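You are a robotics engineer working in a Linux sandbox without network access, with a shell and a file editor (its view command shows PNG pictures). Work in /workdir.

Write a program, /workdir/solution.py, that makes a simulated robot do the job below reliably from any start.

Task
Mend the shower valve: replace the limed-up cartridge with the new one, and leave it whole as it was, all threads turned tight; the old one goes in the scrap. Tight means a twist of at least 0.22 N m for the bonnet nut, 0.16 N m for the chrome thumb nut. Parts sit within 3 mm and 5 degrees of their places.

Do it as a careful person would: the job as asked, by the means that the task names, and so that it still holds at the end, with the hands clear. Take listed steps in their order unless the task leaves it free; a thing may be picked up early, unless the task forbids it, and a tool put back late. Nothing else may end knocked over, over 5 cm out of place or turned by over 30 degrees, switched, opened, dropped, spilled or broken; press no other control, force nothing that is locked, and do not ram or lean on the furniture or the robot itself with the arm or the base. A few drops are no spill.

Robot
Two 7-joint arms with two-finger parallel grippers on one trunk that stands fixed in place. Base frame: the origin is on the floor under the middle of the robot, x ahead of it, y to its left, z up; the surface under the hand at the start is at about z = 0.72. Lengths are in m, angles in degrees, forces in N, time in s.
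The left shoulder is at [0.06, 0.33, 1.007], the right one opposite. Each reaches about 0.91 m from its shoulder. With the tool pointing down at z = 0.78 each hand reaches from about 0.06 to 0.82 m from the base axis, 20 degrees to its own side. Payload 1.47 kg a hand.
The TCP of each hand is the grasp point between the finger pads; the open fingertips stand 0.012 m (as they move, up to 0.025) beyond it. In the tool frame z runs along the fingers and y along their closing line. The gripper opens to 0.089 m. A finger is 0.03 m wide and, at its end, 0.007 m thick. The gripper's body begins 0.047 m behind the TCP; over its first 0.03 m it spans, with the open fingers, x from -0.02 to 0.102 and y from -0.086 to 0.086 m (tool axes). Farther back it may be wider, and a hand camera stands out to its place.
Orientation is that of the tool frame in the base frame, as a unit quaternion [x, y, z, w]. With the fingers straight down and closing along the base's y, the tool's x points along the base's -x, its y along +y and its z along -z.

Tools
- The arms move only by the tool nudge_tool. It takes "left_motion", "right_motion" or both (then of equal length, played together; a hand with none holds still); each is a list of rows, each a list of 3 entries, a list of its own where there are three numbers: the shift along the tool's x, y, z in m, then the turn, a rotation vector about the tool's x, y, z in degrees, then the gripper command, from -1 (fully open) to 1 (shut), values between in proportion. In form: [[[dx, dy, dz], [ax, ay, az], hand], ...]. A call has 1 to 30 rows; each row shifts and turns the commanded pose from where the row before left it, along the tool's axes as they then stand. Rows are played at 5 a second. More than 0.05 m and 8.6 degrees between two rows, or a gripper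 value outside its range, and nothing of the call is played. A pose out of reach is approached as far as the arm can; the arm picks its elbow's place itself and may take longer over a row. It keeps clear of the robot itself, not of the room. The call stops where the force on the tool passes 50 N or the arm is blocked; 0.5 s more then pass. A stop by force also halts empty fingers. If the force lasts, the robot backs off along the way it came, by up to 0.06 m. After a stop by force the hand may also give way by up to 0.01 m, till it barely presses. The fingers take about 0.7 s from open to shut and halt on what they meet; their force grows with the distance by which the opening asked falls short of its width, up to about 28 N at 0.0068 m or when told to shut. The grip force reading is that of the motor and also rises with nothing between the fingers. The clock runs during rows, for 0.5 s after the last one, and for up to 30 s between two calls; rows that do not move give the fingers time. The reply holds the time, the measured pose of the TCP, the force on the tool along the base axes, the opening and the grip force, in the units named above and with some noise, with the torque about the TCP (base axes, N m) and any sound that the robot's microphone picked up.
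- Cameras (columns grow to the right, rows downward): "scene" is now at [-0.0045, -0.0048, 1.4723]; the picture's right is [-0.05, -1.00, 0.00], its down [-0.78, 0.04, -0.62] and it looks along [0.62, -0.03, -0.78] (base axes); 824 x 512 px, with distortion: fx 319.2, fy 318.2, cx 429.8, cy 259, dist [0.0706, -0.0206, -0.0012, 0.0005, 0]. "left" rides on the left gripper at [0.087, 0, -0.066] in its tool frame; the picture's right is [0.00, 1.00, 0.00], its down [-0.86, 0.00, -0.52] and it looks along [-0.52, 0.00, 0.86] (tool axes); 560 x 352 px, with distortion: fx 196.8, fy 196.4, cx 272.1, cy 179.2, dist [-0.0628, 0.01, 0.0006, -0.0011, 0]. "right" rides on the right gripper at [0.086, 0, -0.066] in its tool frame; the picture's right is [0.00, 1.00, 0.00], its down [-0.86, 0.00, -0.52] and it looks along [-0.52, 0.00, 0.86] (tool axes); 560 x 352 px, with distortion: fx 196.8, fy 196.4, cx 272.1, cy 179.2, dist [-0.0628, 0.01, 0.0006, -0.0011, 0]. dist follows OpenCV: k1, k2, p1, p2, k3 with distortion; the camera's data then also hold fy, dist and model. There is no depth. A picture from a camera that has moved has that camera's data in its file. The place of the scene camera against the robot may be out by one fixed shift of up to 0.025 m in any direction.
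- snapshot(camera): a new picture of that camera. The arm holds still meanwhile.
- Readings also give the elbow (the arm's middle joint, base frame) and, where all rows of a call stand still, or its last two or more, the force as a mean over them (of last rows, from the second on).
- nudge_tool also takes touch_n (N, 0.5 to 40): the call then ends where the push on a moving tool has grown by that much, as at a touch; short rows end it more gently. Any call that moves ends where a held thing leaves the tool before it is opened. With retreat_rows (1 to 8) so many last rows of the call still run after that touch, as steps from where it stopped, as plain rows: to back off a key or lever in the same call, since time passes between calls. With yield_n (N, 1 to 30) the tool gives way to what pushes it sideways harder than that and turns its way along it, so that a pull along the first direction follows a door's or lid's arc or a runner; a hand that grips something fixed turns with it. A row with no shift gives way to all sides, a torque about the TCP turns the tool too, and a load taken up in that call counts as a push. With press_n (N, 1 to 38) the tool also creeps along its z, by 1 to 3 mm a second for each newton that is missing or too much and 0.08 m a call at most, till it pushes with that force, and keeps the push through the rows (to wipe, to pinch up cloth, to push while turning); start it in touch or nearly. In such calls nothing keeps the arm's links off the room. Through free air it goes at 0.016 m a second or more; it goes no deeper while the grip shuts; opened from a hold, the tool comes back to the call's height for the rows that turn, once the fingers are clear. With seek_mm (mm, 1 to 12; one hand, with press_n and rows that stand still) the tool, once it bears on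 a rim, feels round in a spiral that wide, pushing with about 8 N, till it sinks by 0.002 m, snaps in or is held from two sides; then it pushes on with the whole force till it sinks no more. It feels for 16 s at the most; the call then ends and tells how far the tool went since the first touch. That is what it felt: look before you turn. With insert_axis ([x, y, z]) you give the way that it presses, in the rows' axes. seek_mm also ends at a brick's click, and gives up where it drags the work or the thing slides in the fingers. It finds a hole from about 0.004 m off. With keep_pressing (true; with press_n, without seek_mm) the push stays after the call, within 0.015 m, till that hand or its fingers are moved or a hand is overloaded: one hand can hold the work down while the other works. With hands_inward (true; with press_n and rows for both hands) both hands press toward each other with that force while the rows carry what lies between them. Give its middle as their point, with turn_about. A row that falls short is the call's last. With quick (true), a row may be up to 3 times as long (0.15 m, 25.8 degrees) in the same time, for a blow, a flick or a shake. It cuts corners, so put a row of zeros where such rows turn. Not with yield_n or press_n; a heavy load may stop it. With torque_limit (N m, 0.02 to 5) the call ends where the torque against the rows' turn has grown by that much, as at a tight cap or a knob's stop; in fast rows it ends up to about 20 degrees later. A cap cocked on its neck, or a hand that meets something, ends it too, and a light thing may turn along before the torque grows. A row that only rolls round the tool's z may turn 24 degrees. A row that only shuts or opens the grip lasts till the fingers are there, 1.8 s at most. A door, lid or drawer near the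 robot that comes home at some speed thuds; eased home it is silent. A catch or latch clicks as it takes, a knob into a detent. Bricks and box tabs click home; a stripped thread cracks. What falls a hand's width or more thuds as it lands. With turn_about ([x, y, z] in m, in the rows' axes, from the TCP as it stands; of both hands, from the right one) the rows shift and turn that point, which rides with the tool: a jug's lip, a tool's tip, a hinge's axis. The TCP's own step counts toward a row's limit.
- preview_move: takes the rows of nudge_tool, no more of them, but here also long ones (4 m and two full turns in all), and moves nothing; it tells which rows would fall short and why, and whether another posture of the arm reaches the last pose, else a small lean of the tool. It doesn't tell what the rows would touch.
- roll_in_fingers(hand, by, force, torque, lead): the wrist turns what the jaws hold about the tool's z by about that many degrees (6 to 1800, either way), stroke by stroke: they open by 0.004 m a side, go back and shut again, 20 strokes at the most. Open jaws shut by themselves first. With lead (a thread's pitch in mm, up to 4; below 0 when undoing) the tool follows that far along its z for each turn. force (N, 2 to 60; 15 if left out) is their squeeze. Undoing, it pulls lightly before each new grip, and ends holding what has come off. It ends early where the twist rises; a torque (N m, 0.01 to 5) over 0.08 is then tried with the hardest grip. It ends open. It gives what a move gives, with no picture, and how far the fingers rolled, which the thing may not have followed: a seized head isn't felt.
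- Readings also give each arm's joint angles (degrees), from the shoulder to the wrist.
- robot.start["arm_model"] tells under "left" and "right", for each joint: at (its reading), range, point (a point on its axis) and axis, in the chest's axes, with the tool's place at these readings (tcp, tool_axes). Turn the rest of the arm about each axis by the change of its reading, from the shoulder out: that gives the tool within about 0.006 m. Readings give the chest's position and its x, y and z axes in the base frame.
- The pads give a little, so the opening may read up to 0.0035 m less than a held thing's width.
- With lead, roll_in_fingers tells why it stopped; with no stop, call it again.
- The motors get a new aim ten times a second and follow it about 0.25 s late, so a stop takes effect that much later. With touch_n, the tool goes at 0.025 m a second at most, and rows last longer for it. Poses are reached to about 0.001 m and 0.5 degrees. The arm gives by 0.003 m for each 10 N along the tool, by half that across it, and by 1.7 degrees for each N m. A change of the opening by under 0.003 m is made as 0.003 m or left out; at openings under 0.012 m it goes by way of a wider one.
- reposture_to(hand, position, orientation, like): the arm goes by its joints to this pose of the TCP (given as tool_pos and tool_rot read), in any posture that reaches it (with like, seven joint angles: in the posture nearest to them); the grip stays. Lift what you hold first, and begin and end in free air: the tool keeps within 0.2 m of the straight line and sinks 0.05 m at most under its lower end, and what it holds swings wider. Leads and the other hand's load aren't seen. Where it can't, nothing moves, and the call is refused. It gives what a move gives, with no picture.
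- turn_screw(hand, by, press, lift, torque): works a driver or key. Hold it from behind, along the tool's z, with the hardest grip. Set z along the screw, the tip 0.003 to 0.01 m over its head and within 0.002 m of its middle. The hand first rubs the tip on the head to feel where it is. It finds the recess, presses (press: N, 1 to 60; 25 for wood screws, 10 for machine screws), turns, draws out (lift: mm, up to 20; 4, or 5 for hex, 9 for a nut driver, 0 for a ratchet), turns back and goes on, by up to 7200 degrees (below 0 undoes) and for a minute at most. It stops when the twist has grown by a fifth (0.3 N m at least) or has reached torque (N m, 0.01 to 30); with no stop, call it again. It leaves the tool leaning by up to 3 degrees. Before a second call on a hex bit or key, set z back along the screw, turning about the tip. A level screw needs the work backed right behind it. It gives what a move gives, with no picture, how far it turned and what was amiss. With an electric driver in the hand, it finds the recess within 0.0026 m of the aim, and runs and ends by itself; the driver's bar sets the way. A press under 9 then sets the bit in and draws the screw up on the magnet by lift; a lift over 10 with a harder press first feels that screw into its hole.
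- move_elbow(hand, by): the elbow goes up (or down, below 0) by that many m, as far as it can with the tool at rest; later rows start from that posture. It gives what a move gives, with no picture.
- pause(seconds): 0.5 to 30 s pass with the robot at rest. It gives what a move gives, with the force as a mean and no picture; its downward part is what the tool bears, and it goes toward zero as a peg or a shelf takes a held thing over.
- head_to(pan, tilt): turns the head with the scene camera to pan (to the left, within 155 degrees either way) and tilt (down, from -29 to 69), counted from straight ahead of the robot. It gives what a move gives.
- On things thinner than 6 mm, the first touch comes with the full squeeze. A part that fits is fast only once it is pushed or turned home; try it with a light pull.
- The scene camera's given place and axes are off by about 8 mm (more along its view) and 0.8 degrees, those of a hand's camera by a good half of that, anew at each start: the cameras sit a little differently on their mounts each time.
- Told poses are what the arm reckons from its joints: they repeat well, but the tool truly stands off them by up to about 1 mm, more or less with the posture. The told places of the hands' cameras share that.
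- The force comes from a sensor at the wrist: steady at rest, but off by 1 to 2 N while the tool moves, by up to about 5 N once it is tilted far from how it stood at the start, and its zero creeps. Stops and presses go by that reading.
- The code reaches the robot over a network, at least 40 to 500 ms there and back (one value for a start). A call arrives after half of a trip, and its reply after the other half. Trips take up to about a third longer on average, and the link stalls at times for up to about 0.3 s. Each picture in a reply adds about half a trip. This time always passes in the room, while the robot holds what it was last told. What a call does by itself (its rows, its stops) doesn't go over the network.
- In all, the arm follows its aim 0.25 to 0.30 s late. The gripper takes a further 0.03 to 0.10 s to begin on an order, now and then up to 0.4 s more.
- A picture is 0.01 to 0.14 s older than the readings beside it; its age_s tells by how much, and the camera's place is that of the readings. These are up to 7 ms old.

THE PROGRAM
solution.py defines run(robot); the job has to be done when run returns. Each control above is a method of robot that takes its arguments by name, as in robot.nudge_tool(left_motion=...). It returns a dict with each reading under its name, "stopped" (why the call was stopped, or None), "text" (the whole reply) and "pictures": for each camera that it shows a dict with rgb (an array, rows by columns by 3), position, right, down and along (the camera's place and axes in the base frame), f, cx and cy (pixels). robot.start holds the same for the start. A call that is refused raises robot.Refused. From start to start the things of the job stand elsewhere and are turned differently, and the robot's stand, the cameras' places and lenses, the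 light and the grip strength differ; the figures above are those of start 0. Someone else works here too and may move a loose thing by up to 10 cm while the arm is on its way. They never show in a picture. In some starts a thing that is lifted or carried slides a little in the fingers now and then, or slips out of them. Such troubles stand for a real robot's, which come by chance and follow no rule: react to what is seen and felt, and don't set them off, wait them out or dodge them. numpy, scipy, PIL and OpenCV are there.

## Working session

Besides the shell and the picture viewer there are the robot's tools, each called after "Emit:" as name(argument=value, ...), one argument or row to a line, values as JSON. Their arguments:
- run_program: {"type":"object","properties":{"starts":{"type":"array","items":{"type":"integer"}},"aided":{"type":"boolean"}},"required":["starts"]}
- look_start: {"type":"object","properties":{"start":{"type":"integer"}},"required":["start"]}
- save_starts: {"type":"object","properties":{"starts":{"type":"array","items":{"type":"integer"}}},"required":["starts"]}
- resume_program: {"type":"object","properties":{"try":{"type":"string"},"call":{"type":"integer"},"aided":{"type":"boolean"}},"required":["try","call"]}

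Start 0 reads:
time_s: 0.0
left_tool_pos: [0.3799, 0.0932, 1.0624]
left_tool_rot: [0.002, 1.0, 0.001, -0.001]
left_wrist_force: [0.0, 0.0, 0.0]
left_wrist_torque: [0.0, 0.0, -0.01]
left_finger_gap: 0.0888
left_gripper_force: 0.1
left_joint angles: [50.1, -16.1, -11.7, 117.5, -3.4, 78.5, -140.6]
left_elbow: [0.0481, 0.3609, 1.3029]
right_tool_pos: [0.4028, -0.228, 1.0414]
right_tool_rot: [0.001, 1.0, 0.0, 0.0]
right_wrist_force: [0.3, -0.1, 0.1]
right_wrist_torque: [0.01, 0.04, 0.0]
right_finger_gap: 0.0888
right_gripper_force: 0.2
right_joint angles: [77.1, -37.6, -45.5, 126.3, -26.1, 82.9, -138.2]
right_elbow: [0.063, -0.484, 1.2609]
chest position: [0.0001, 0.0, 1.0068]
chest axes: [[1.0, -0.0004, 0.0], [0.0004, 1.0, 0.0], [0.0, 0.0, 1.0]]
head pan, tilt: [-2.8, 51.6]
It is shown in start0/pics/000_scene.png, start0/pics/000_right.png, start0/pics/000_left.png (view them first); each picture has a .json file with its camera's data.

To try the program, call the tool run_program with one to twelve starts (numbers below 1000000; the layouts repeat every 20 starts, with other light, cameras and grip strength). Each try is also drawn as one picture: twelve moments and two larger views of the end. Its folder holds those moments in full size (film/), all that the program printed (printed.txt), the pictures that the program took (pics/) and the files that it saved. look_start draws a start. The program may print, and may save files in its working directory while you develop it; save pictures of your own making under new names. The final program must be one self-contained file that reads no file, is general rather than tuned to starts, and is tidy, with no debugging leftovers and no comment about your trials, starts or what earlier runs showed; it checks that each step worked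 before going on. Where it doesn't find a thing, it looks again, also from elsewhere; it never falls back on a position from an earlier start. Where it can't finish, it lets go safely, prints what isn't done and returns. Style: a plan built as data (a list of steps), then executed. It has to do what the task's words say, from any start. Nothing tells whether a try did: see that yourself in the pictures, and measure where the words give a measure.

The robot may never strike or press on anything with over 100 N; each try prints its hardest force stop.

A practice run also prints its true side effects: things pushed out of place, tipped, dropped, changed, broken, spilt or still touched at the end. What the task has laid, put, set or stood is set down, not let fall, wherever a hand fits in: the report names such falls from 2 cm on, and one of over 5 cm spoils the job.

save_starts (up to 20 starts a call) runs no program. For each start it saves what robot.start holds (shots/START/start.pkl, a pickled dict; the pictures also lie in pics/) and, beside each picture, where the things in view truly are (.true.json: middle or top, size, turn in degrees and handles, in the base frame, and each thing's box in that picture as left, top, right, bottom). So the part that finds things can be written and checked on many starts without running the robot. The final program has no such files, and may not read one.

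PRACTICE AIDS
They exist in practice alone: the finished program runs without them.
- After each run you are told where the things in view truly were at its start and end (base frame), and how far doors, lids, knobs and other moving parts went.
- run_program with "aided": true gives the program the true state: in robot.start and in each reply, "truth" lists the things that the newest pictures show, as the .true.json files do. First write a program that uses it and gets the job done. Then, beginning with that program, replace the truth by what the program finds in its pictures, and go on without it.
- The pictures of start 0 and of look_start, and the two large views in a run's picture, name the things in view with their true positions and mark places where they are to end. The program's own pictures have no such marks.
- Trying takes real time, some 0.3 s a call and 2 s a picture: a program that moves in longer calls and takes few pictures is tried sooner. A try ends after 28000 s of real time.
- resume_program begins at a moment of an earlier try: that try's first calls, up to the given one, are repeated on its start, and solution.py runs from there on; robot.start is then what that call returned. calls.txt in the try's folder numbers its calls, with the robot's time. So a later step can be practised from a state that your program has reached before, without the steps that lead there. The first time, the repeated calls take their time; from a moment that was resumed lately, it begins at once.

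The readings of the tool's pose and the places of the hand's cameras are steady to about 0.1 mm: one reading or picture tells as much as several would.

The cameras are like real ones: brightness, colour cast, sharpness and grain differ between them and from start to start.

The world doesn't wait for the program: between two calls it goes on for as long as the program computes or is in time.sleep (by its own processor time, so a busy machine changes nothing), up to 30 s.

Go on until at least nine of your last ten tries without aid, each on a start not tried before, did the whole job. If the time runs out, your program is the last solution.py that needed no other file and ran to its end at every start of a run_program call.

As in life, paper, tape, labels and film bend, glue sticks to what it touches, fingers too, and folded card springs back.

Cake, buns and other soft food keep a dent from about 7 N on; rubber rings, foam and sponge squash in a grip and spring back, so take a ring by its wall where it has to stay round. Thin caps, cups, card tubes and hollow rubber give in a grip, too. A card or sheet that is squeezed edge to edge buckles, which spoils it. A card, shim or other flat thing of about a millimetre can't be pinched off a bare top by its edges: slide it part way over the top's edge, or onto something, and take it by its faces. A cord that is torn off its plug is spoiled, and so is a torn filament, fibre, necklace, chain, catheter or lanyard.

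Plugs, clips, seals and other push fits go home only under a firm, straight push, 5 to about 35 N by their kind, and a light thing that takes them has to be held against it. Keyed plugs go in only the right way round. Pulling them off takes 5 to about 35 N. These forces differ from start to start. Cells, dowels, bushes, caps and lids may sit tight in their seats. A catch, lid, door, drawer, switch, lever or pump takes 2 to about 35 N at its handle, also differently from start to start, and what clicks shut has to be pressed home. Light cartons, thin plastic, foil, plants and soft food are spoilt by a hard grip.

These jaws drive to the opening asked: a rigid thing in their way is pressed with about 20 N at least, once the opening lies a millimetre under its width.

```bash
cd /workdir; ls -laR . | head -60; cat start0/pics/*.json; nproc; python3 -V
```

```text
.:
total 16
drwxr-xr-x  4 agent agent 4096 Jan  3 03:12 .
drwxr-xr-x 22 root  root  4096 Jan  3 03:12 ..
drwxr-xr-x  2 agent agent 4096 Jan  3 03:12 pics
drwxr-xr-x  3 agent agent 4096 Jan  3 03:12 start0

./pics:
total 8
drwxr-xr-x 2 agent agent 4096 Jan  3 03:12 .
drwxr-xr-x 4 agent agent 4096 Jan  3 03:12 ..

./start0:
total 12
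drwxr-xr-x 3 agent agent 4096 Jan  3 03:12 .
drwxr-xr-x 4 agent agent 4096 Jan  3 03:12 ..
drwxr-xr-x 2 agent agent 4096 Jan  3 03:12 pics

./start0/pics:
total 1004
drwxr-xr-x 2 agent agent   4096 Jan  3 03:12 .
drwxr-xr-x 3 agent agent   4096 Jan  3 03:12 ..
-rw-r--r-- 1 agent agent    271 Jan  1  1970 000_left.json
-rw-r--r-- 1 agent agent 234500 Jan  1  1970 000_left.png
-rw-r--r-- 1 agent agent    273 Jan  1  1970 000_right.json
-rw-r--r-- 1 agent agent 211364 Jan  1  1970 000_right.png
-rw-r--r-- 1 agent agent    280 Jan  1  1970 000_scene.json
-rw-r--r-- 1 agent agent 556111 Jan  1  1970 000_scene.png
{"position": [0.2929, 0.0942, 1.128], "right": [0.0046, 1.0, 0.0031], "down": [0.8558, -0.0055, 0.5173], "along": [0.5173, 0.0003, -0.8558], "f": 196.8, "cx": 272.1, "cy": 179.2, "fy": 196.4, "dist": [-0.0628, 0.01, 0.0006, -0.0011, 0], "model": "radial", "age_s": 0.108}{"position": [0.3167, -0.2268, 1.1069], "right": [0.0028, 1.0, 0.0006], "down": [0.8549, -0.0027, 0.5188], "along": [0.5188, -0.001, -0.8549], "f": 196.8, "cx": 272.1, "cy": 179.2, "fy": 196.4, "dist": [-0.0628, 0.01, 0.0006, -0.0011, 0], "model": "radial", "age_s": 0.107}{"position": [-0.0045, -0.0048, 1.4723], "right": [-0.0497, -0.9988, 0.0], "down": [-0.7823, 0.0389, -0.6216], "along": [0.6209, -0.0309, -0.7833], "f": 319.2, "cx": 429.8, "cy": 259.0, "fy": 318.2, "dist": [0.0706, -0.0206, -0.0012, 0.0005, 0], "model": "radial", "age_s": 0.097}2
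Python 3.13.15
```

View /workdir/start0/pics/000_scene.png

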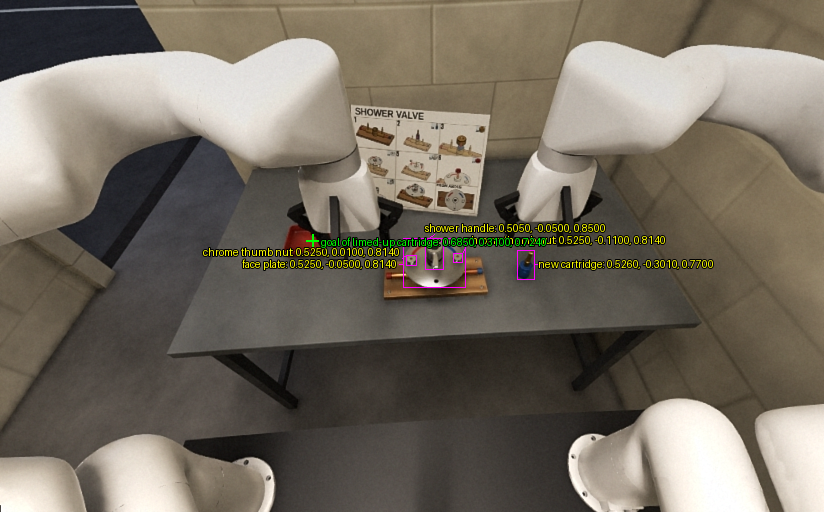

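View /workdir/start0/pics/000_right.png

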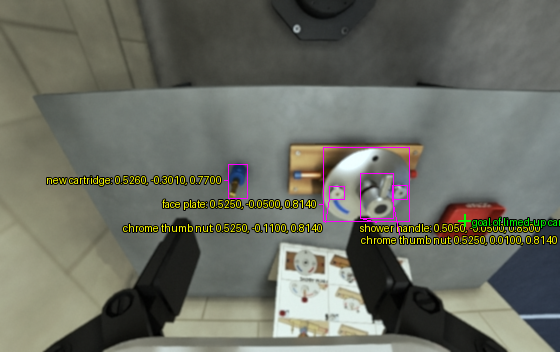

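View /workdir/start0/pics/000_left.png

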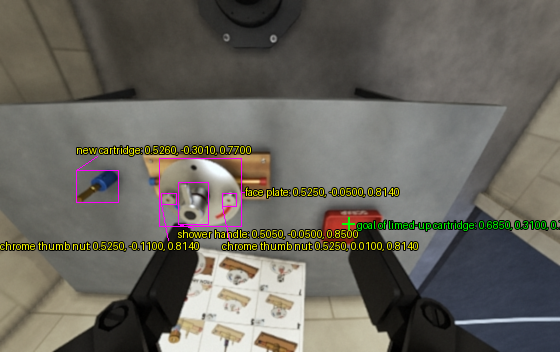

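Emit:
save_starts(
  starts=[0,1,2,3,4,5,6,7,8,9,10,11,12,13,14,15,16,17,18,19],
)

```text
shots/0: start.pkl, pics/000_scene.true.json, pics/000_right.true.json, pics/000_left.true.json
shots/1: start.pkl, pics/000_scene.true.json, pics/000_right.true.json, pics/000_left.true.json
shots/2: start.pkl, pics/000_scene.true.json, pics/000_right.true.json, pics/000_left.true.json
shots/3: start.pkl, pics/000_scene.true.json, pics/000_right.true.json, pics/000_left.true.json
shots/4: start.pkl, pics/000_scene.true.json, pics/000_right.true.json, pics/000_left.true.json
shots/5: start.pkl, pics/000_scene.true.json, pics/000_right.true.json, pics/000_left.true.json
shots/6: start.pkl, pics/000_scene.true.json, pics/000_right.true.json, pics/000_left.true.json
shots/7: start.pkl, pics/000_scene.true.json, pics/000_right.true.json, pics/000_left.true.json
shots/8: start.pkl, pics/000_scene.true.json, pics/000_right.true.json, pics/000_left.true.json
shots/9: start.pkl, pics/000_scene.true.json, pics/000_right.true.json, pics/000_left.true.json
shots/10: start.pkl, pics/000_scene.true.json, pics/000_right.true.json, pics/000_left.true.json
shots/11: start.pkl, pics/000_scene.true.json, pics/000_right.true.json, pics/000_left.true.json
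shots/12: start.pkl, pics/000_scene.true.json, pics/000_right.true.json, pics/000_left.true.json
shots/13: start.pkl, pics/000_scene.true.json, pics/000_right.true.json, pics/000_left.true.json
shots/14: start.pkl, pics/000_scene.true.json, pics/000_right.true.json, pics/000_left.true.json
shots/15: start.pkl, pics/000_scene.true.json, pics/000_right.true.json, pics/000_left.true.json
shots/16: start.pkl, pics/000_scene.true.json, pics/000_right.true.json, pics/000_left.true.json
shots/17: start.pkl, pics/000_scene.true.json, pics/000_right.true.json, pics/000_left.true.json
shots/18: start.pkl, pics/000_scene.true.json, pics/000_right.true.json, pics/000_left.true.json
shots/19: start.pkl, pics/000_scene.true.json, pics/000_right.true.json, pics/000_left.true.json
```

```bash
cd /workdir; ls -R shots/0; cat shots/0/pics/*.true.json; python3 -c "
import pickle
s=pickle.load(open('shots/0/start.pkl','rb'))
for k,v in s.items():
    if k=='pictures':
        for c,p in v.items(): print(c,{a:(b if a!='rgb' else b.shape) for a,b in p.items()})
    else: print(k,v)
"
```

```text
shots/0:
pics
start.pkl

shots/0/pics:
000_left.json
000_left.png
000_left.true.json
000_right.json
000_right.png
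000_right.true.json
000_scene.json
000_scene.png
000_scene.true.json
{"time_s": 0.0, "things": [{"name": "new cartridge", "centre": [0.526, -0.301, 0.77], "size": [0.035, 0.039, 0.1], "yaw": -111.0, "tilt": 0, "foot_top_z": [0.72, 0.82], "box": [76, 170, 118, 202]}, {"name": "face plate", "centre": [0.525, -0.05, 0.814], "size": [0.163, 0.164, 0.02], "yaw": -90.0, "tilt": 0, "foot_top_z": [0.804, 0.824], "box": [159, 158, 241, 226]}, {"name": "shower handle", "centre": [0.505, -0.05, 0.85], "size": [0.044, 0.084, 0.03], "yaw": -90.0, "tilt": 0, "foot_top_z": [0.835, 0.865], "box": [178, 182, 208, 224]}, {"name": "chrome thumb nut", "centre": [0.525, 0.01, 0.814], "size": [0.024, 0.024, 0.014], "yaw": -90.0, "tilt": 0, "foot_top_z": [0.807, 0.821], "box": [222, 193, 236, 206]}, {"name": "chrome thumb nut", "centre": [0.525, -0.11, 0.814], "size": [0.024, 0.024, 0.014], "yaw": -90.0, "tilt": 0, "foot_top_z": [0.807, 0.821], "box": [161, 193, 176, 204]}, {"name": "scrap", "top": [0.685, 0.31, 0.724], "size": [0.14, 0.1], "yaw": -90.0}]}{"time_s": 0.0, "things": [{"name": "new cartridge", "centre": [0.526, -0.301, 0.77], "size": [0.035, 0.039, 0.1], "yaw": -111.0, "tilt": 0, "foot_top_z": [0.72, 0.82], "box": [228, 164, 247, 198]}, {"name": "face plate", "centre": [0.525, -0.05, 0.814], "size": [0.163, 0.164, 0.02], "yaw": -90.0, "tilt": 0, "foot_top_z": [0.804, 0.824], "box": [323, 147, 409, 221]}, {"name": "shower handle", "centre": [0.505, -0.05, 0.85], "size": [0.044, 0.084, 0.03], "yaw": -90.0, "tilt": 0, "foot_top_z": [0.835, 0.865], "box": [360, 173, 393, 218]}, {"name": "chrome thumb nut", "centre": [0.525, 0.01, 0.814], "size": [0.024, 0.024, 0.014], "yaw": -90.0, "tilt": 0, "foot_top_z": [0.807, 0.821], "box": [392, 185, 407, 199]}, {"name": "chrome thumb nut", "centre":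 [0.525, -0.11, 0.814], "size": [0.024, 0.024, 0.014], "yaw": -90.0, "tilt": 0, "foot_top_z": [0.807, 0.821], "box": [329, 186, 344, 199]}, {"name": "scrap", "top": [0.685, 0.31, 0.724], "size": [0.14, 0.1], "yaw": -90.0}]}{"time_s": 0.0, "things": [{"name": "new cartridge", "centre": [0.526, -0.301, 0.77], "size": [0.035, 0.039, 0.1], "yaw": -111.0, "tilt": 0, "foot_top_z": [0.72, 0.82], "box": [517, 250, 534, 279]}, {"name": "face plate", "centre": [0.525, -0.05, 0.814], "size": [0.163, 0.164, 0.02], "yaw": -90.0, "tilt": 0, "foot_top_z": [0.804, 0.824], "box": [403, 238, 465, 287]}, {"name": "shower handle", "centre": [0.505, -0.05, 0.85], "size": [0.044, 0.084, 0.03], "yaw": -90.0, "tilt": 0, "foot_top_z": [0.835, 0.865], "box": [425, 241, 443, 269]}, {"name": "chrome thumb nut", "centre": [0.525, 0.01, 0.814], "size": [0.024, 0.024, 0.014], "yaw": -90.0, "tilt": 0, "foot_top_z": [0.807, 0.821], "box": [406, 255, 416, 265]}, {"name": "chrome thumb nut", "centre": [0.525, -0.11, 0.814], "size": [0.024, 0.024, 0.014], "yaw": -90.0, "tilt": 0, "foot_top_z": [0.807, 0.821], "box": [453, 253, 462, 262]}, {"name": "scrap", "top": [0.685, 0.31, 0.724], "size": [0.14, 0.1], "yaw": -90.0}]}stopped None
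text time_s: 0.0
left_tool_pos: [0.3799, 0.0932, 1.0624]
left_tool_rot: [0.002, 1.0, 0.001, -0.001]
left_wrist_force: [0.0, 0.0, 0.0]
left_wrist_torque: [0.0, 0.0, -0.01]
left_finger_gap: 0.0888
left_gripper_force: 0.1
left_joint angles: [50.1, -16.1, -11.7, 117.5, -3.4, 78.5, -140.6]
left_elbow: [0.0481, 0.3609, 1.3029]
right_tool_pos: [0.4028, -0.228, 1.0414]
right_tool_rot: [0.001, 1.0, 0.0, 0.0]
right_wrist_force: [0.3, -0.1, 0.1]
right_wrist_torque: [0.01, 0.04, 0.0]
right_finger_gap: 0.0888
right_gripper_force: 0.2
right_joint angles: [77.1, -37.6, -45.5, 126.3, -26.1, 82.9, -138.2]
right_elbow: [0.063, -0.484, 1.2609]
chest position: [0.0001, 0.0, 1.0068]
chest axes: [[1.0, -0.0004, 0.0], [0.0004, 1.0, 0.0], [0.0, 0.0, 1.0]]
head pan, tilt: [-2.8, 51.6]
time_s 0.0
left_tool_pos [0.3799, 0.0932, 1.0624]
left_tool_rot [0.002, 1.0, 0.001, -0.001]
left_wrist_force [0.0, 0.0, 0.0]
left_wrist_torque [0.0, 0.0, -0.01]
left_finger_gap 0.0888
left_gripper_force 0.1
left_joint angles [50.1, -16.1, -11.7, 117.5, -3.4, 78.5, -140.6]
left_elbow [0.0481, 0.3609, 1.3029]
right_tool_pos [0.4028, -0.228, 1.0414]
right_tool_rot [0.001, 1.0, 0.0, 0.0]
right_wrist_force [0.3, -0.1, 0.1]
right_wrist_torque [0.01, 0.04, 0.0]
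right_finger_gap 0.0888
right_gripper_force 0.2
right_joint angles [77.1, -37.6, -45.5, 126.3, -26.1, 82.9, -138.2]
right_elbow [0.063, -0.484, 1.2609]
chest position [0.0001, 0.0, 1.0068]
chest axes [[1.0, -0.0004, 0.0], [0.0004, 1.0, 0.0], [0.0, 0.0, 1.0]]
head pan, tilt [-2.8, 51.6]
scene {'position': array([-0.0045, -0.0048,  1.4723]), 'right': array([-0.0497, -0.9988,  0.    ]), 'down': array([-0.7823,  0.0389, -0.6216]), 'along': array([ 0.6209, -0.0309, -0.7833]), 'f': 319.2, 'cx': 429.8, 'cy': 259.0, 'fy': 318.2, 'dist': array([ 0.0706, -0.0206, -0.0012,  0.0005,  0.    ]), 'model': 'radial', 'age_s': 0.097, 'rgb': (512, 824, 3)}
right {'position': array([ 0.3167, -0.2268,  1.1069]), 'right': array([2.8e-03, 1.0e+00, 6.0e-04]), 'down': array([ 0.8549, -0.0027,  0.5188]), 'along': array([ 0.5188, -0.001 , -0.8549]), 'f': 196.8, 'cx': 272.1, 'cy': 179.2, 'fy': 196.4, 'dist': array([-0.0628,  0.01  ,  0.0006, -0.0011,  0.    ]), 'model': 'radial', 'age_s': 0.107, 'rgb': (352, 560, 3)}
left {'position': array([0.2929, 0.0942, 1.128 ]), 'right': array([0.0046, 1.    , 0.0031]), 'down': array([ 0.8558, -0.0055,  0.5173]), 'along': array([ 5.173e-01,  3.000e-04, -8.558e-01]), 'f': 196.8, 'cx': 272.1, 'cy': 179.2, 'fy': 196.4, 'dist': array([-0.0628,  0.01  ,  0.0006, -0.0011,  0.    ]), 'model': 'radial', 'age_s': 0.108, 'rgb': (352, 560, 3)}
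arm_model {'left': {'at': [50.14, -16.09, -11.73, 117.45, -3.35, 78.45, -140.64], 'range': [[-175.0, 175.0], [-116.0, 118.0], [-175.0, 175.0], [-3.0, 181.0], [-175.0, 175.0], [-95.0, 178.0], [-175.0, 175.0]], 'point': [[0.06, 0.33, 0.0], [0.06, 0.33, 0.0], [0.008, 0.3923, 0.2815], [0.0478, 0.3613, 0.2958], [0.3214, 0.1413, 0.3023], [0.3214, 0.1413, 0.3023], [0.38, 0.0931, 0.2052]], 'axis': [[0.0, 0.0, -1.0], [0.7676, 0.641, 0.0], [0.1776, -0.2127, -0.9608], [0.6264, 0.7775, -0.0563], [-0.7555, 0.6232, 0.2021], [0.6365, 0.7713, 0.0009], [0.001, -0.002, 1.0]], 'slides': [False, False, False, False, False, False, False], 'tcp': [0.3798, 0.0934, 0.0554], 'tool_axes': [[-1.0, 0.0031, 0.001], [0.0031, 1.0, 0.002], [-0.001, 0.002, -1.0]]}, 'right': {'at': [77.12, -37.65, -45.52, 126.27, -26.1, 82.92, -138.23], 'range': [[-175.0, 175.0], [-116.0, 118.0], [-175.0, 175.0], [-3.0, 181.0], [-175.0, 175.0], [-95.0, 178.0], [-175.0, 175.0]], 'point': [[0.06, -0.33, 0.0], [0.06, -0.33, 0.0], [0.0201, -0.5045, 0.232], [0.0631, -0.4844, 0.2545], [0.346, -0.2781, 0.2813], [0.346, -0.2781, 0.2813], [0.4028, -0.2276, 0.1843]], 'axis': [[0.0, 0.0, 1.0], [-0.9748, 0.223, 0.0], [-0.1362, -0.5955, 0.7918], [-0.557, 0.7069, 0.4358], [0.7411, 0.66, -0.1233], [-0.6651, 0.7467, -0.0009], [0.0005, -0.0007, -1.0]], 'slides': [False, False, False, False, False, False, False], 'tcp': [0.4028, -0.2277, 0.0345], 'tool_axes': [[-1.0, 0.0014, -0.0005], [0.0014, 1.0, -0.0007], [0.0005, -0.0007, -1.0]]}}
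```

```bash
cd /workdir; python3 -c "
import json,pickle
for i in range(20):
    s=pickle.load(open(f'shots/{i}/start.pkl','rb'))
    seen={}
    for c in ['scene','left','right']:
        t=json.load(open(f'shots/{i}/pics/000_{c}.true.json'))
        for th in t['things']:
            seen[(th['name'],tuple(th.get('centre',th.get('top'))))]=th
    print(i,s['left_tool_pos'],s['right_tool_pos'],s['head pan, tilt'],s['chest position'])
    for k,th in seen.items(): print('    ',k,th['size'],th['yaw'],th.get('foot_top_z'))
"
python3 -c "
from PIL import Image
ims=[Image.open(f'/workdir/shots/{i}/pics/000_scene.png') for i in range(20)]
for k in range(2):
    W=Image.new('RGB',(1800,1400))
    for j in range(10):
        im=ims[k*10+j].crop((180,80,680,380)).resize((600,350))
        W.paste(im,((j%3)*600,(j//3)*350))
    W.save(f'/workdir/pics/m{k}.png')
"
```

```text
0 [0.3799, 0.0932, 1.0624] [0.4028, -0.228, 1.0414] [-2.8, 51.6] [0.0001, 0.0, 1.0068]
     ('new cartridge', (0.526, -0.301, 0.77)) [0.035, 0.039, 0.1] -111.0 [0.72, 0.82]
     ('face plate', (0.525, -0.05, 0.814)) [0.163, 0.164, 0.02] -90.0 [0.804, 0.824]
     ('shower handle', (0.505, -0.05, 0.85)) [0.044, 0.084, 0.03] -90.0 [0.835, 0.865]
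     ('chrome thumb nut', (0.525, 0.01, 0.814)) [0.024, 0.024, 0.014] -90.0 [0.807, 0.821]
     ('chrome thumb nut', (0.525, -0.11, 0.814)) [0.024, 0.024, 0.014] -90.0 [0.807, 0.821]
     ('scrap', (0.685, 0.31, 0.724)) [0.14, 0.1] -90.0 None
1 [0.4136, 0.2086, 1.0231] [0.383, -0.0812, 1.0642] [3.6, 50.3] [-0.0, -0.0001, 1.0069]
     ('new cartridge', (0.62, -0.126, 0.77)) [0.035, 0.039, 0.1] 96.0 [0.72, 0.82]
     ('face plate', (0.575, 0.05, 0.814)) [0.163, 0.164, 0.02] -90.0 [0.804, 0.824]
     ('stop ring', (0.575, 0.05, 0.83)) [0.032, 0.032, 0.011] -90.0 [0.824, 0.835]
     ('shower handle', (0.555, 0.05, 0.85)) [0.044, 0.084, 0.03] -90.0 [0.835, 0.865]
     ('chrome thumb nut', (0.575, 0.11, 0.814)) [0.024, 0.024, 0.014] -90.0 [0.807, 0.821]
     ('chrome thumb nut', (0.575, -0.01, 0.814)) [0.024, 0.024, 0.014] -90.0 [0.807, 0.821]
     ('scrap', (0.735, 0.41, 0.724)) [0.14, 0.1] -90.0 None
2 [0.4359, 0.1547, 1.0567] [0.404, -0.225, 1.0876] [-7.1, 49.7] [-0.0, -0.0001, 1.0071]
     ('new cartridge', (0.513, -0.296, 0.77)) [0.035, 0.039, 0.1] 123.0 [0.72, 0.82]
     ('face plate', (0.575, -0.1, 0.814)) [0.163, 0.164, 0.02] -90.0 [0.804, 0.824]
     ('stop ring', (0.575, -0.1, 0.83)) [0.032, 0.032, 0.011] -90.0 [0.824, 0.835]
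     ('shower handle', (0.555, -0.1, 0.85)) [0.044, 0.084, 0.03] -90.0 [0.835, 0.865]
     ('chrome thumb nut', (0.575, -0.04, 0.814)) [0.024, 0.024, 0.014] -90.0 [0.807, 0.821]
     ('chrome thumb nut', (0.575, -0.16, 0.814)) [0.024, 0.024, 0.014] -90.0 [0.807, 0.821]
     ('scrap', (0.735, 0.26, 0.724)) [0.14, 0.1] -90.0 None
3 [0.3704, 0.1284, 1.0949] [0.368, -0.134, 1.1035] [4.3, 47.5] [-0.0001, 0.0001, 1.0071]
     ('new cartridge', (0.738, -0.179, 0.77)) [0.035, 0.039, 0.1] -118.0 [0.72, 0.82]
     ('face plate', (0.575, -0.05, 0.814)) [0.163, 0.164, 0.02] -90.0 [0.804, 0.824]
     ('shower handle', (0.555, -0.05, 0.85)) [0.044, 0.084, 0.03] -90.0 [0.835, 0.865]
     ('chrome thumb nut', (0.575, 0.01, 0.814)) [0.024, 0.024, 0.014] -90.0 [0.807, 0.821]
     ('chrome thumb nut', (0.575, -0.11, 0.814)) [0.024, 0.024, 0.014] -90.0 [0.807, 0.821]
     ('scrap', (0.735, 0.31, 0.724)) [0.14, 0.1] -90.0 None
4 [0.4353, 0.1579, 1.0225] [0.415, -0.2045, 1.0271] [-4.5, 58.5] [0.0, -0.0001, 1.0069]
     ('new cartridge', (0.465, -0.406, 0.77)) [0.035, 0.039, 0.1] 159.0 [0.72, 0.82]
     ('face plate', (0.375, 0.0, 0.814)) [0.163, 0.164, 0.02] -90.0 [0.804, 0.824]
     ('stop ring', (0.375, 0.0, 0.83)) [0.032, 0.032, 0.011] -90.0 [0.824, 0.835]
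     ('shower handle', (0.355, 0.0, 0.85)) [0.044, 0.084, 0.03] -90.0 [0.835, 0.865]
     ('chrome thumb nut', (0.375, 0.06, 0.814)) [0.024, 0.024, 0.014] -90.0 [0.807, 0.821]
     ('chrome thumb nut', (0.375, -0.06, 0.814)) [0.024, 0.024, 0.014] -90.0 [0.807, 0.821]
     ('scrap', (0.535, 0.36, 0.724)) [0.14, 0.1] -90.0 None
     ('scrap tray', (0.535, 0.36, 0.735)) [0.15, 0.11, 0.03] -90.0 [0.72, 0.75]
     ('shower valve leaflet', (0.743, -0.035, 0.853)) [0.42, 0.193, 0.265] -91.0 [0.72, 0.985]
5 [0.4588, 0.2072, 1.0042] [0.4145, -0.2064, 1.0863] [0.2, 54.8] [-0.0, -0.0002, 1.007]
     ('new cartridge', (0.408, -0.257, 0.77)) [0.035, 0.039, 0.1] -103.0 [0.72, 0.82]
     ('face plate', (0.475, -0.05, 0.814)) [0.163, 0.164, 0.02] -90.0 [0.804, 0.824]
     ('stop ring', (0.475, -0.05, 0.83)) [0.032, 0.032, 0.011] -90.0 [0.824, 0.835]
     ('shower handle', (0.455, -0.05, 0.85)) [0.044, 0.084, 0.03] -90.0 [0.835, 0.865]
     ('chrome thumb nut', (0.475, 0.01, 0.814)) [0.024, 0.024, 0.014] -90.0 [0.807, 0.821]
     ('chrome thumb nut', (0.475, -0.11, 0.814)) [0.024, 0.024, 0.014] -90.0 [0.807, 0.821]
     ('scrap', (0.635, 0.31, 0.724)) [0.14, 0.1] -90.0 None
     ('scrap tray', (0.635, 0.31, 0.735)) [0.15, 0.11, 0.03] -90.0 [0.72, 0.75]
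     ('shower valve leaflet', (0.736, -0.121, 0.853)) [0.42, 0.193, 0.265] -87.0 [0.72, 0.985]
6 [0.3959, 0.2403, 1.0436] [0.4491, -0.1119, 1.0213] [5.2, 48.6] [0.0001, 0.0, 1.0069]
     ('new cartridge', (0.697, -0.141, 0.77)) [0.035, 0.039, 0.1] 169.0 [0.72, 0.82]
     ('face plate', (0.575, 0.05, 0.814)) [0.163, 0.164, 0.02] -90.0 [0.804, 0.824]
     ('stop ring', (0.575, 0.05, 0.83)) [0.032, 0.032, 0.011] -90.0 [0.824, 0.835]
     ('shower handle', (0.555, 0.05, 0.85)) [0.044, 0.084, 0.03] -90.0 [0.835, 0.865]
     ('chrome thumb nut', (0.575, 0.11, 0.814)) [0.024, 0.024, 0.014] -90.0 [0.807, 0.821]
     ('chrome thumb nut', (0.575, -0.01, 0.814)) [0.024, 0.024, 0.014] -90.0 [0.807, 0.821]
     ('scrap', (0.735, 0.41, 0.724)) [0.14, 0.1] -90.0 None
7 [0.3725, 0.1195, 1.0803] [0.402, -0.2297, 1.1075] [-2.5, 48.1] [0.0002, 0.0001, 1.0068]
     ('new cartridge', (0.717, -0.307, 0.77)) [0.035, 0.039, 0.1] 133.0 [0.72, 0.82]
     ('face plate', (0.525, -0.1, 0.814)) [0.163, 0.164, 0.02] -90.0 [0.804, 0.824]
     ('shower handle', (0.505, -0.1, 0.85)) [0.044, 0.084, 0.03] -90.0 [0.835, 0.865]
     ('chrome thumb nut', (0.525, -0.04, 0.814)) [0.024, 0.024, 0.014] -90.0 [0.807, 0.821]
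     ('chrome thumb nut', (0.525, -0.16, 0.814)) [0.024, 0.024, 0.014] -90.0 [0.807, 0.821]
     ('scrap', (0.685, 0.26, 0.724)) [0.14, 0.1] -90.0 None
8 [0.4304, 0.1708, 1.0198] [0.4258, -0.1804, 1.0559] [-1.2, 55.7] [0.0, 0.0001, 1.0071]
     ('new cartridge', (0.557, -0.332, 0.77)) [0.035, 0.039, 0.1] 99.0 [0.72, 0.82]
     ('face plate', (0.375, 0.0, 0.814)) [0.163, 0.164, 0.02] -90.0 [0.804, 0.824]
     ('shower handle', (0.355, 0.0, 0.85)) [0.044, 0.084, 0.03] -90.0 [0.835, 0.865]
     ('chrome thumb nut', (0.375, 0.06, 0.814)) [0.024, 0.024, 0.014] -90.0 [0.807, 0.821]
     ('chrome thumb nut', (0.375, -0.06, 0.814)) [0.024, 0.024, 0.014] -90.0 [0.807, 0.821]
     ('scrap', (0.535, 0.36, 0.724)) [0.14, 0.1] -90.0 None
     ('scrap tray', (0.535, 0.36, 0.735)) [0.15, 0.11, 0.03] -90.0 [0.72, 0.75]
     ('shower valve leaflet', (0.735, -0.051, 0.853)) [0.42, 0.193, 0.265] -73.0 [0.72, 0.985]
9 [0.3484, 0.1786, 1.1104] [0.4267, -0.1793, 1.0594] [6.7, 55.0] [0.0, 0.0001, 1.007]
     ('new cartridge', (0.735, -0.3, 0.77)) [0.035, 0.039, 0.1] 108.0 [0.72, 0.82]
     ('face plate', (0.425, 0.0, 0.814)) [0.163, 0.164, 0.02] -90.0 [0.804, 0.824]
     ('shower handle', (0.405, 0.0, 0.85)) [0.044, 0.084, 0.03] -90.0 [0.835, 0.865]
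     ('chrome thumb nut', (0.425, 0.06, 0.814)) [0.024, 0.024, 0.014] -90.0 [0.807, 0.821]
     ('chrome thumb nut', (0.425, -0.06, 0.814)) [0.024, 0.024, 0.014] -90.0 [0.807, 0.821]
     ('scrap', (0.585, 0.36, 0.724)) [0.14, 0.1] -90.0 None
     ('shower valve leaflet', (0.676, 0.034, 0.853)) [0.42, 0.193, 0.265] -81.0 [0.72, 0.985]
10 [0.4026, 0.228, 1.0475] [0.4442, -0.129, 1.0117] [8.5, 48.0] [0.0002, -0.0002, 1.0069]
     ('new cartridge', (0.72, -0.066, 0.77)) [0.035, 0.039, 0.1] 66.0 [0.72, 0.82]
     ('face plate', (0.575, 0.05, 0.814)) [0.163, 0.164, 0.02] -90.0 [0.804, 0.824]
     ('stop ring', (0.575, 0.05, 0.83)) [0.032, 0.032, 0.011] -90.0 [0.824, 0.835]
     ('shower handle', (0.555, 0.05, 0.85)) [0.044, 0.084, 0.03] -90.0 [0.835, 0.865]
     ('chrome thumb nut', (0.575, 0.11, 0.814)) [0.024, 0.024, 0.014] -90.0 [0.807, 0.821]
     ('chrome thumb nut', (0.575, -0.01, 0.814)) [0.024, 0.024, 0.014] -90.0 [0.807, 0.821]
     ('scrap', (0.735, 0.41, 0.724)) [0.14, 0.1] -90.0 None
11 [0.4232, 0.1866, 1.0204] [0.423, -0.1878, 1.0258] [-4.1, 44.6] [-0.0001, 0.0001, 1.007]
     ('new cartridge', (0.462, -0.355, 0.77)) [0.035, 0.039, 0.1] 125.0 [0.72, 0.82]
     ('face plate', (0.475, 0.0, 0.814)) [0.163, 0.164, 0.02] -90.0 [0.804, 0.824]
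     ('stop ring', (0.475, 0.0, 0.83)) [0.032, 0.032, 0.011] -90.0 [0.824, 0.835]
     ('shower handle', (0.455, 0.0, 0.85)) [0.044, 0.084, 0.03] -90.0 [0.835, 0.865]
     ('chrome thumb nut', (0.475, 0.06, 0.814)) [0.024, 0.024, 0.014] -90.0 [0.807, 0.821]
     ('chrome thumb nut', (0.475, -0.06, 0.814)) [0.024, 0.024, 0.014] -90.0 [0.807, 0.821]
     ('scrap', (0.635, 0.36, 0.724)) [0.14, 0.1] -90.0 None
     ('shower valve leaflet', (0.719, -0.103, 0.853)) [0.42, 0.193, 0.265] -104.0 [0.72, 0.985]
     ('scrap tray', (0.635, 0.36, 0.735)) [0.15, 0.11, 0.03] -90.0 [0.72, 0.75]
12 [0.4574, 0.2695, 1.0356] [0.607, -0.2763, 1.0061] [6.4, 52.4] [-0.0001, 0.0, 1.0069]
     ('new cartridge', (0.54, -0.183, 0.77)) [0.035, 0.039, 0.1] 29.0 [0.72, 0.82]
     ('face plate', (0.475, 0.0, 0.814)) [0.163, 0.164, 0.02] -90.0 [0.804, 0.824]
     ('stop ring', (0.475, 0.0, 0.83)) [0.032, 0.032, 0.011] -90.0 [0.824, 0.835]
     ('shower handle', (0.455, 0.0, 0.85)) [0.044, 0.084, 0.03] -90.0 [0.835, 0.865]
     ('chrome thumb nut', (0.475, 0.06, 0.814)) [0.024, 0.024, 0.014] -90.0 [0.807, 0.821]
     ('chrome thumb nut', (0.475, -0.06, 0.814)) [0.024, 0.024, 0.014] -90.0 [0.807, 0.821]
     ('scrap', (0.635, 0.36, 0.724)) [0.14, 0.1] -90.0 None
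     ('scrap tray', (0.635, 0.36, 0.735)) [0.15, 0.11, 0.03] -90.0 [0.72, 0.75]
     ('shower valve leaflet', (0.849, -0.025, 0.853)) [0.42, 0.193, 0.265] -93.0 [0.72, 0.985]
13 [0.4128, 0.2099, 1.0669] [0.4417, -0.139, 1.0381] [4.2, 55.8] [0.0001, -0.0, 1.007]
     ('new cartridge', (0.505, -0.249, 0.77)) [0.035, 0.039, 0.1] 100.0 [0.72, 0.82]
     ('face plate', (0.425, 0.0, 0.814)) [0.163, 0.164, 0.02] -90.0 [0.804, 0.824]
     ('shower handle', (0.405, 0.0, 0.85)) [0.044, 0.084, 0.03] -90.0 [0.835, 0.865]
     ('chrome thumb nut', (0.425, 0.06, 0.814)) [0.024, 0.024, 0.014] -90.0 [0.807, 0.821]
     ('chrome thumb nut', (0.425, -0.06, 0.814)) [0.024, 0.024, 0.014] -90.0 [0.807, 0.821]
     ('scrap', (0.585, 0.36, 0.724)) [0.14, 0.1] -90.0 None
     ('shower valve leaflet', (0.706, -0.044, 0.853)) [0.42, 0.193, 0.265] -71.0 [0.72, 0.985]
     ('scrap tray', (0.585, 0.36, 0.735)) [0.15, 0.11, 0.03] -90.0 [0.72, 0.75]
14 [0.425, 0.1841, 1.0708] [0.3646, -0.1424, 1.082] [0.6, 50.1] [0.0001, 0.0001, 1.007]
     ('new cartridge', (0.491, -0.179, 0.77)) [0.035, 0.039, 0.1] 11.0 [0.72, 0.82]
     ('face plate', (0.575, 0.0, 0.814)) [0.163, 0.164, 0.02] -90.0 [0.804, 0.824]
     ('shower handle', (0.555, 0.0, 0.85)) [0.044, 0.084, 0.03] -90.0 [0.835, 0.865]
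     ('chrome thumb nut', (0.575, 0.06, 0.814)) [0.024, 0.024, 0.014] -90.0 [0.807, 0.821]
     ('chrome thumb nut', (0.575, -0.06, 0.814)) [0.024, 0.024, 0.014] -90.0 [0.807, 0.821]
     ('scrap', (0.735, 0.36, 0.724)) [0.14, 0.1] -90.0 None
15 [0.3849, 0.2565, 1.069] [0.3794, -0.0956, 1.0871] [3.7, 52.6] [0.0, -0.0001, 1.0071]
     ('new cartridge', (0.496, -0.22, 0.77)) [0.035, 0.039, 0.1] -170.0 [0.72, 0.82]
     ('face plate', (0.475, 0.05, 0.814)) [0.163, 0.164, 0.02] -90.0 [0.804, 0.824]
     ('shower handle', (0.455, 0.05, 0.85)) [0.044, 0.084, 0.03] -90.0 [0.835, 0.865]
     ('chrome thumb nut', (0.475, 0.11, 0.814)) [0.024, 0.024, 0.014] -90.0 [0.807, 0.821]
     ('chrome thumb nut', (0.475, -0.01, 0.814)) [0.024, 0.024, 0.014] -90.0 [0.807, 0.821]
     ('scrap', (0.635, 0.41, 0.724)) [0.14, 0.1] -90.0 None
     ('scrap tray', (0.635, 0.41, 0.735)) [0.15, 0.11, 0.03] -90.0 [0.72, 0.75]
16 [0.4309, 0.1694, 1.0771] [0.3731, -0.1183, 1.0818] [3.1, 52.5] [0.0002, -0.0, 1.0071]
     ('new cartridge', (0.602, -0.245, 0.77)) [0.035, 0.039, 0.1] -75.0 [0.72, 0.82]
     ('face plate', (0.475, 0.0, 0.814)) [0.163, 0.164, 0.02] -90.0 [0.804, 0.824]
     ('shower handle', (0.455, 0.0, 0.85)) [0.044, 0.084, 0.03] -90.0 [0.835, 0.865]
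     ('chrome thumb nut', (0.475, 0.06, 0.814)) [0.024, 0.024, 0.014] -90.0 [0.807, 0.821]
     ('chrome thumb nut', (0.475, -0.06, 0.814)) [0.024, 0.024, 0.014] -90.0 [0.807, 0.821]
     ('scrap', (0.635, 0.36, 0.724)) [0.14, 0.1] -90.0 None
     ('scrap tray', (0.635, 0.36, 0.735)) [0.15, 0.11, 0.03] -90.0 [0.72, 0.75]
17 [0.3743, 0.1166, 1.1015] [0.3699, -0.1289, 1.0967] [-2.2, 50.9] [0.0001, 0.0001, 1.0069]
     ('new cartridge', (0.629, -0.412, 0.77)) [0.035, 0.039, 0.1] -142.0 [0.72, 0.82]
     ('face plate', (0.525, 0.0, 0.814)) [0.163, 0.164, 0.02] -90.0 [0.804, 0.824]
     ('shower handle', (0.505, 0.0, 0.85)) [0.044, 0.084, 0.03] -90.0 [0.835, 0.865]
     ('chrome thumb nut', (0.525, 0.06, 0.814)) [0.024, 0.024, 0.014] -90.0 [0.807, 0.821]
     ('chrome thumb nut', (0.525, -0.06, 0.814)) [0.024, 0.024, 0.014] -90.0 [0.807, 0.821]
     ('scrap', (0.685, 0.36, 0.724)) [0.14, 0.1] -90.0 None
18 [0.4279, 0.177, 1.0387] [0.4169, -0.2014, 1.0418] [-4.7, 52.1] [-0.0001, 0.0001, 1.007]
     ('new cartridge', (0.583, -0.334, 0.77)) [0.035, 0.039, 0.1] -138.0 [0.72, 0.82]
     ('face plate', (0.475, -0.05, 0.814)) [0.163, 0.164, 0.02] -90.0 [0.804, 0.824]
     ('stop ring', (0.475, -0.05, 0.83)) [0.032, 0.032, 0.011] -90.0 [0.824, 0.835]
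     ('shower handle', (0.455, -0.05, 0.85)) [0.044, 0.084, 0.03] -90.0 [0.835, 0.865]
     ('chrome thumb nut', (0.475, 0.01, 0.814)) [0.024, 0.024, 0.014] -90.0 [0.807, 0.821]
     ('chrome thumb nut', (0.475, -0.11, 0.814)) [0.024, 0.024, 0.014] -90.0 [0.807, 0.821]
     ('scrap', (0.635, 0.31, 0.724)) [0.14, 0.1] -90.0 None
     ('scrap tray', (0.635, 0.31, 0.735)) [0.15, 0.11, 0.03] -90.0 [0.72, 0.75]
19 [0.3388, 0.1959, 1.1105] [0.3824, -0.0852, 1.0787] [13.5, 54.2] [-0.0, 0.0001, 1.0071]
     ('new cartridge', (0.54, -0.177, 0.77)) [0.035, 0.039, 0.1] -157.0 [0.72, 0.82]
     ('face plate', (0.425, 0.05, 0.814)) [0.163, 0.164, 0.02] -90.0 [0.804, 0.824]
     ('shower handle', (0.405, 0.05, 0.85)) [0.044, 0.084, 0.03] -90.0 [0.835, 0.865]
     ('chrome thumb nut', (0.425, 0.11, 0.814)) [0.024, 0.024, 0.014] -90.0 [0.807, 0.821]
     ('chrome thumb nut', (0.425, -0.01, 0.814)) [0.024, 0.024, 0.014] -90.0 [0.807, 0.821]
     ('scrap', (0.585, 0.41, 0.724)) [0.14, 0.1] -90.0 None
```

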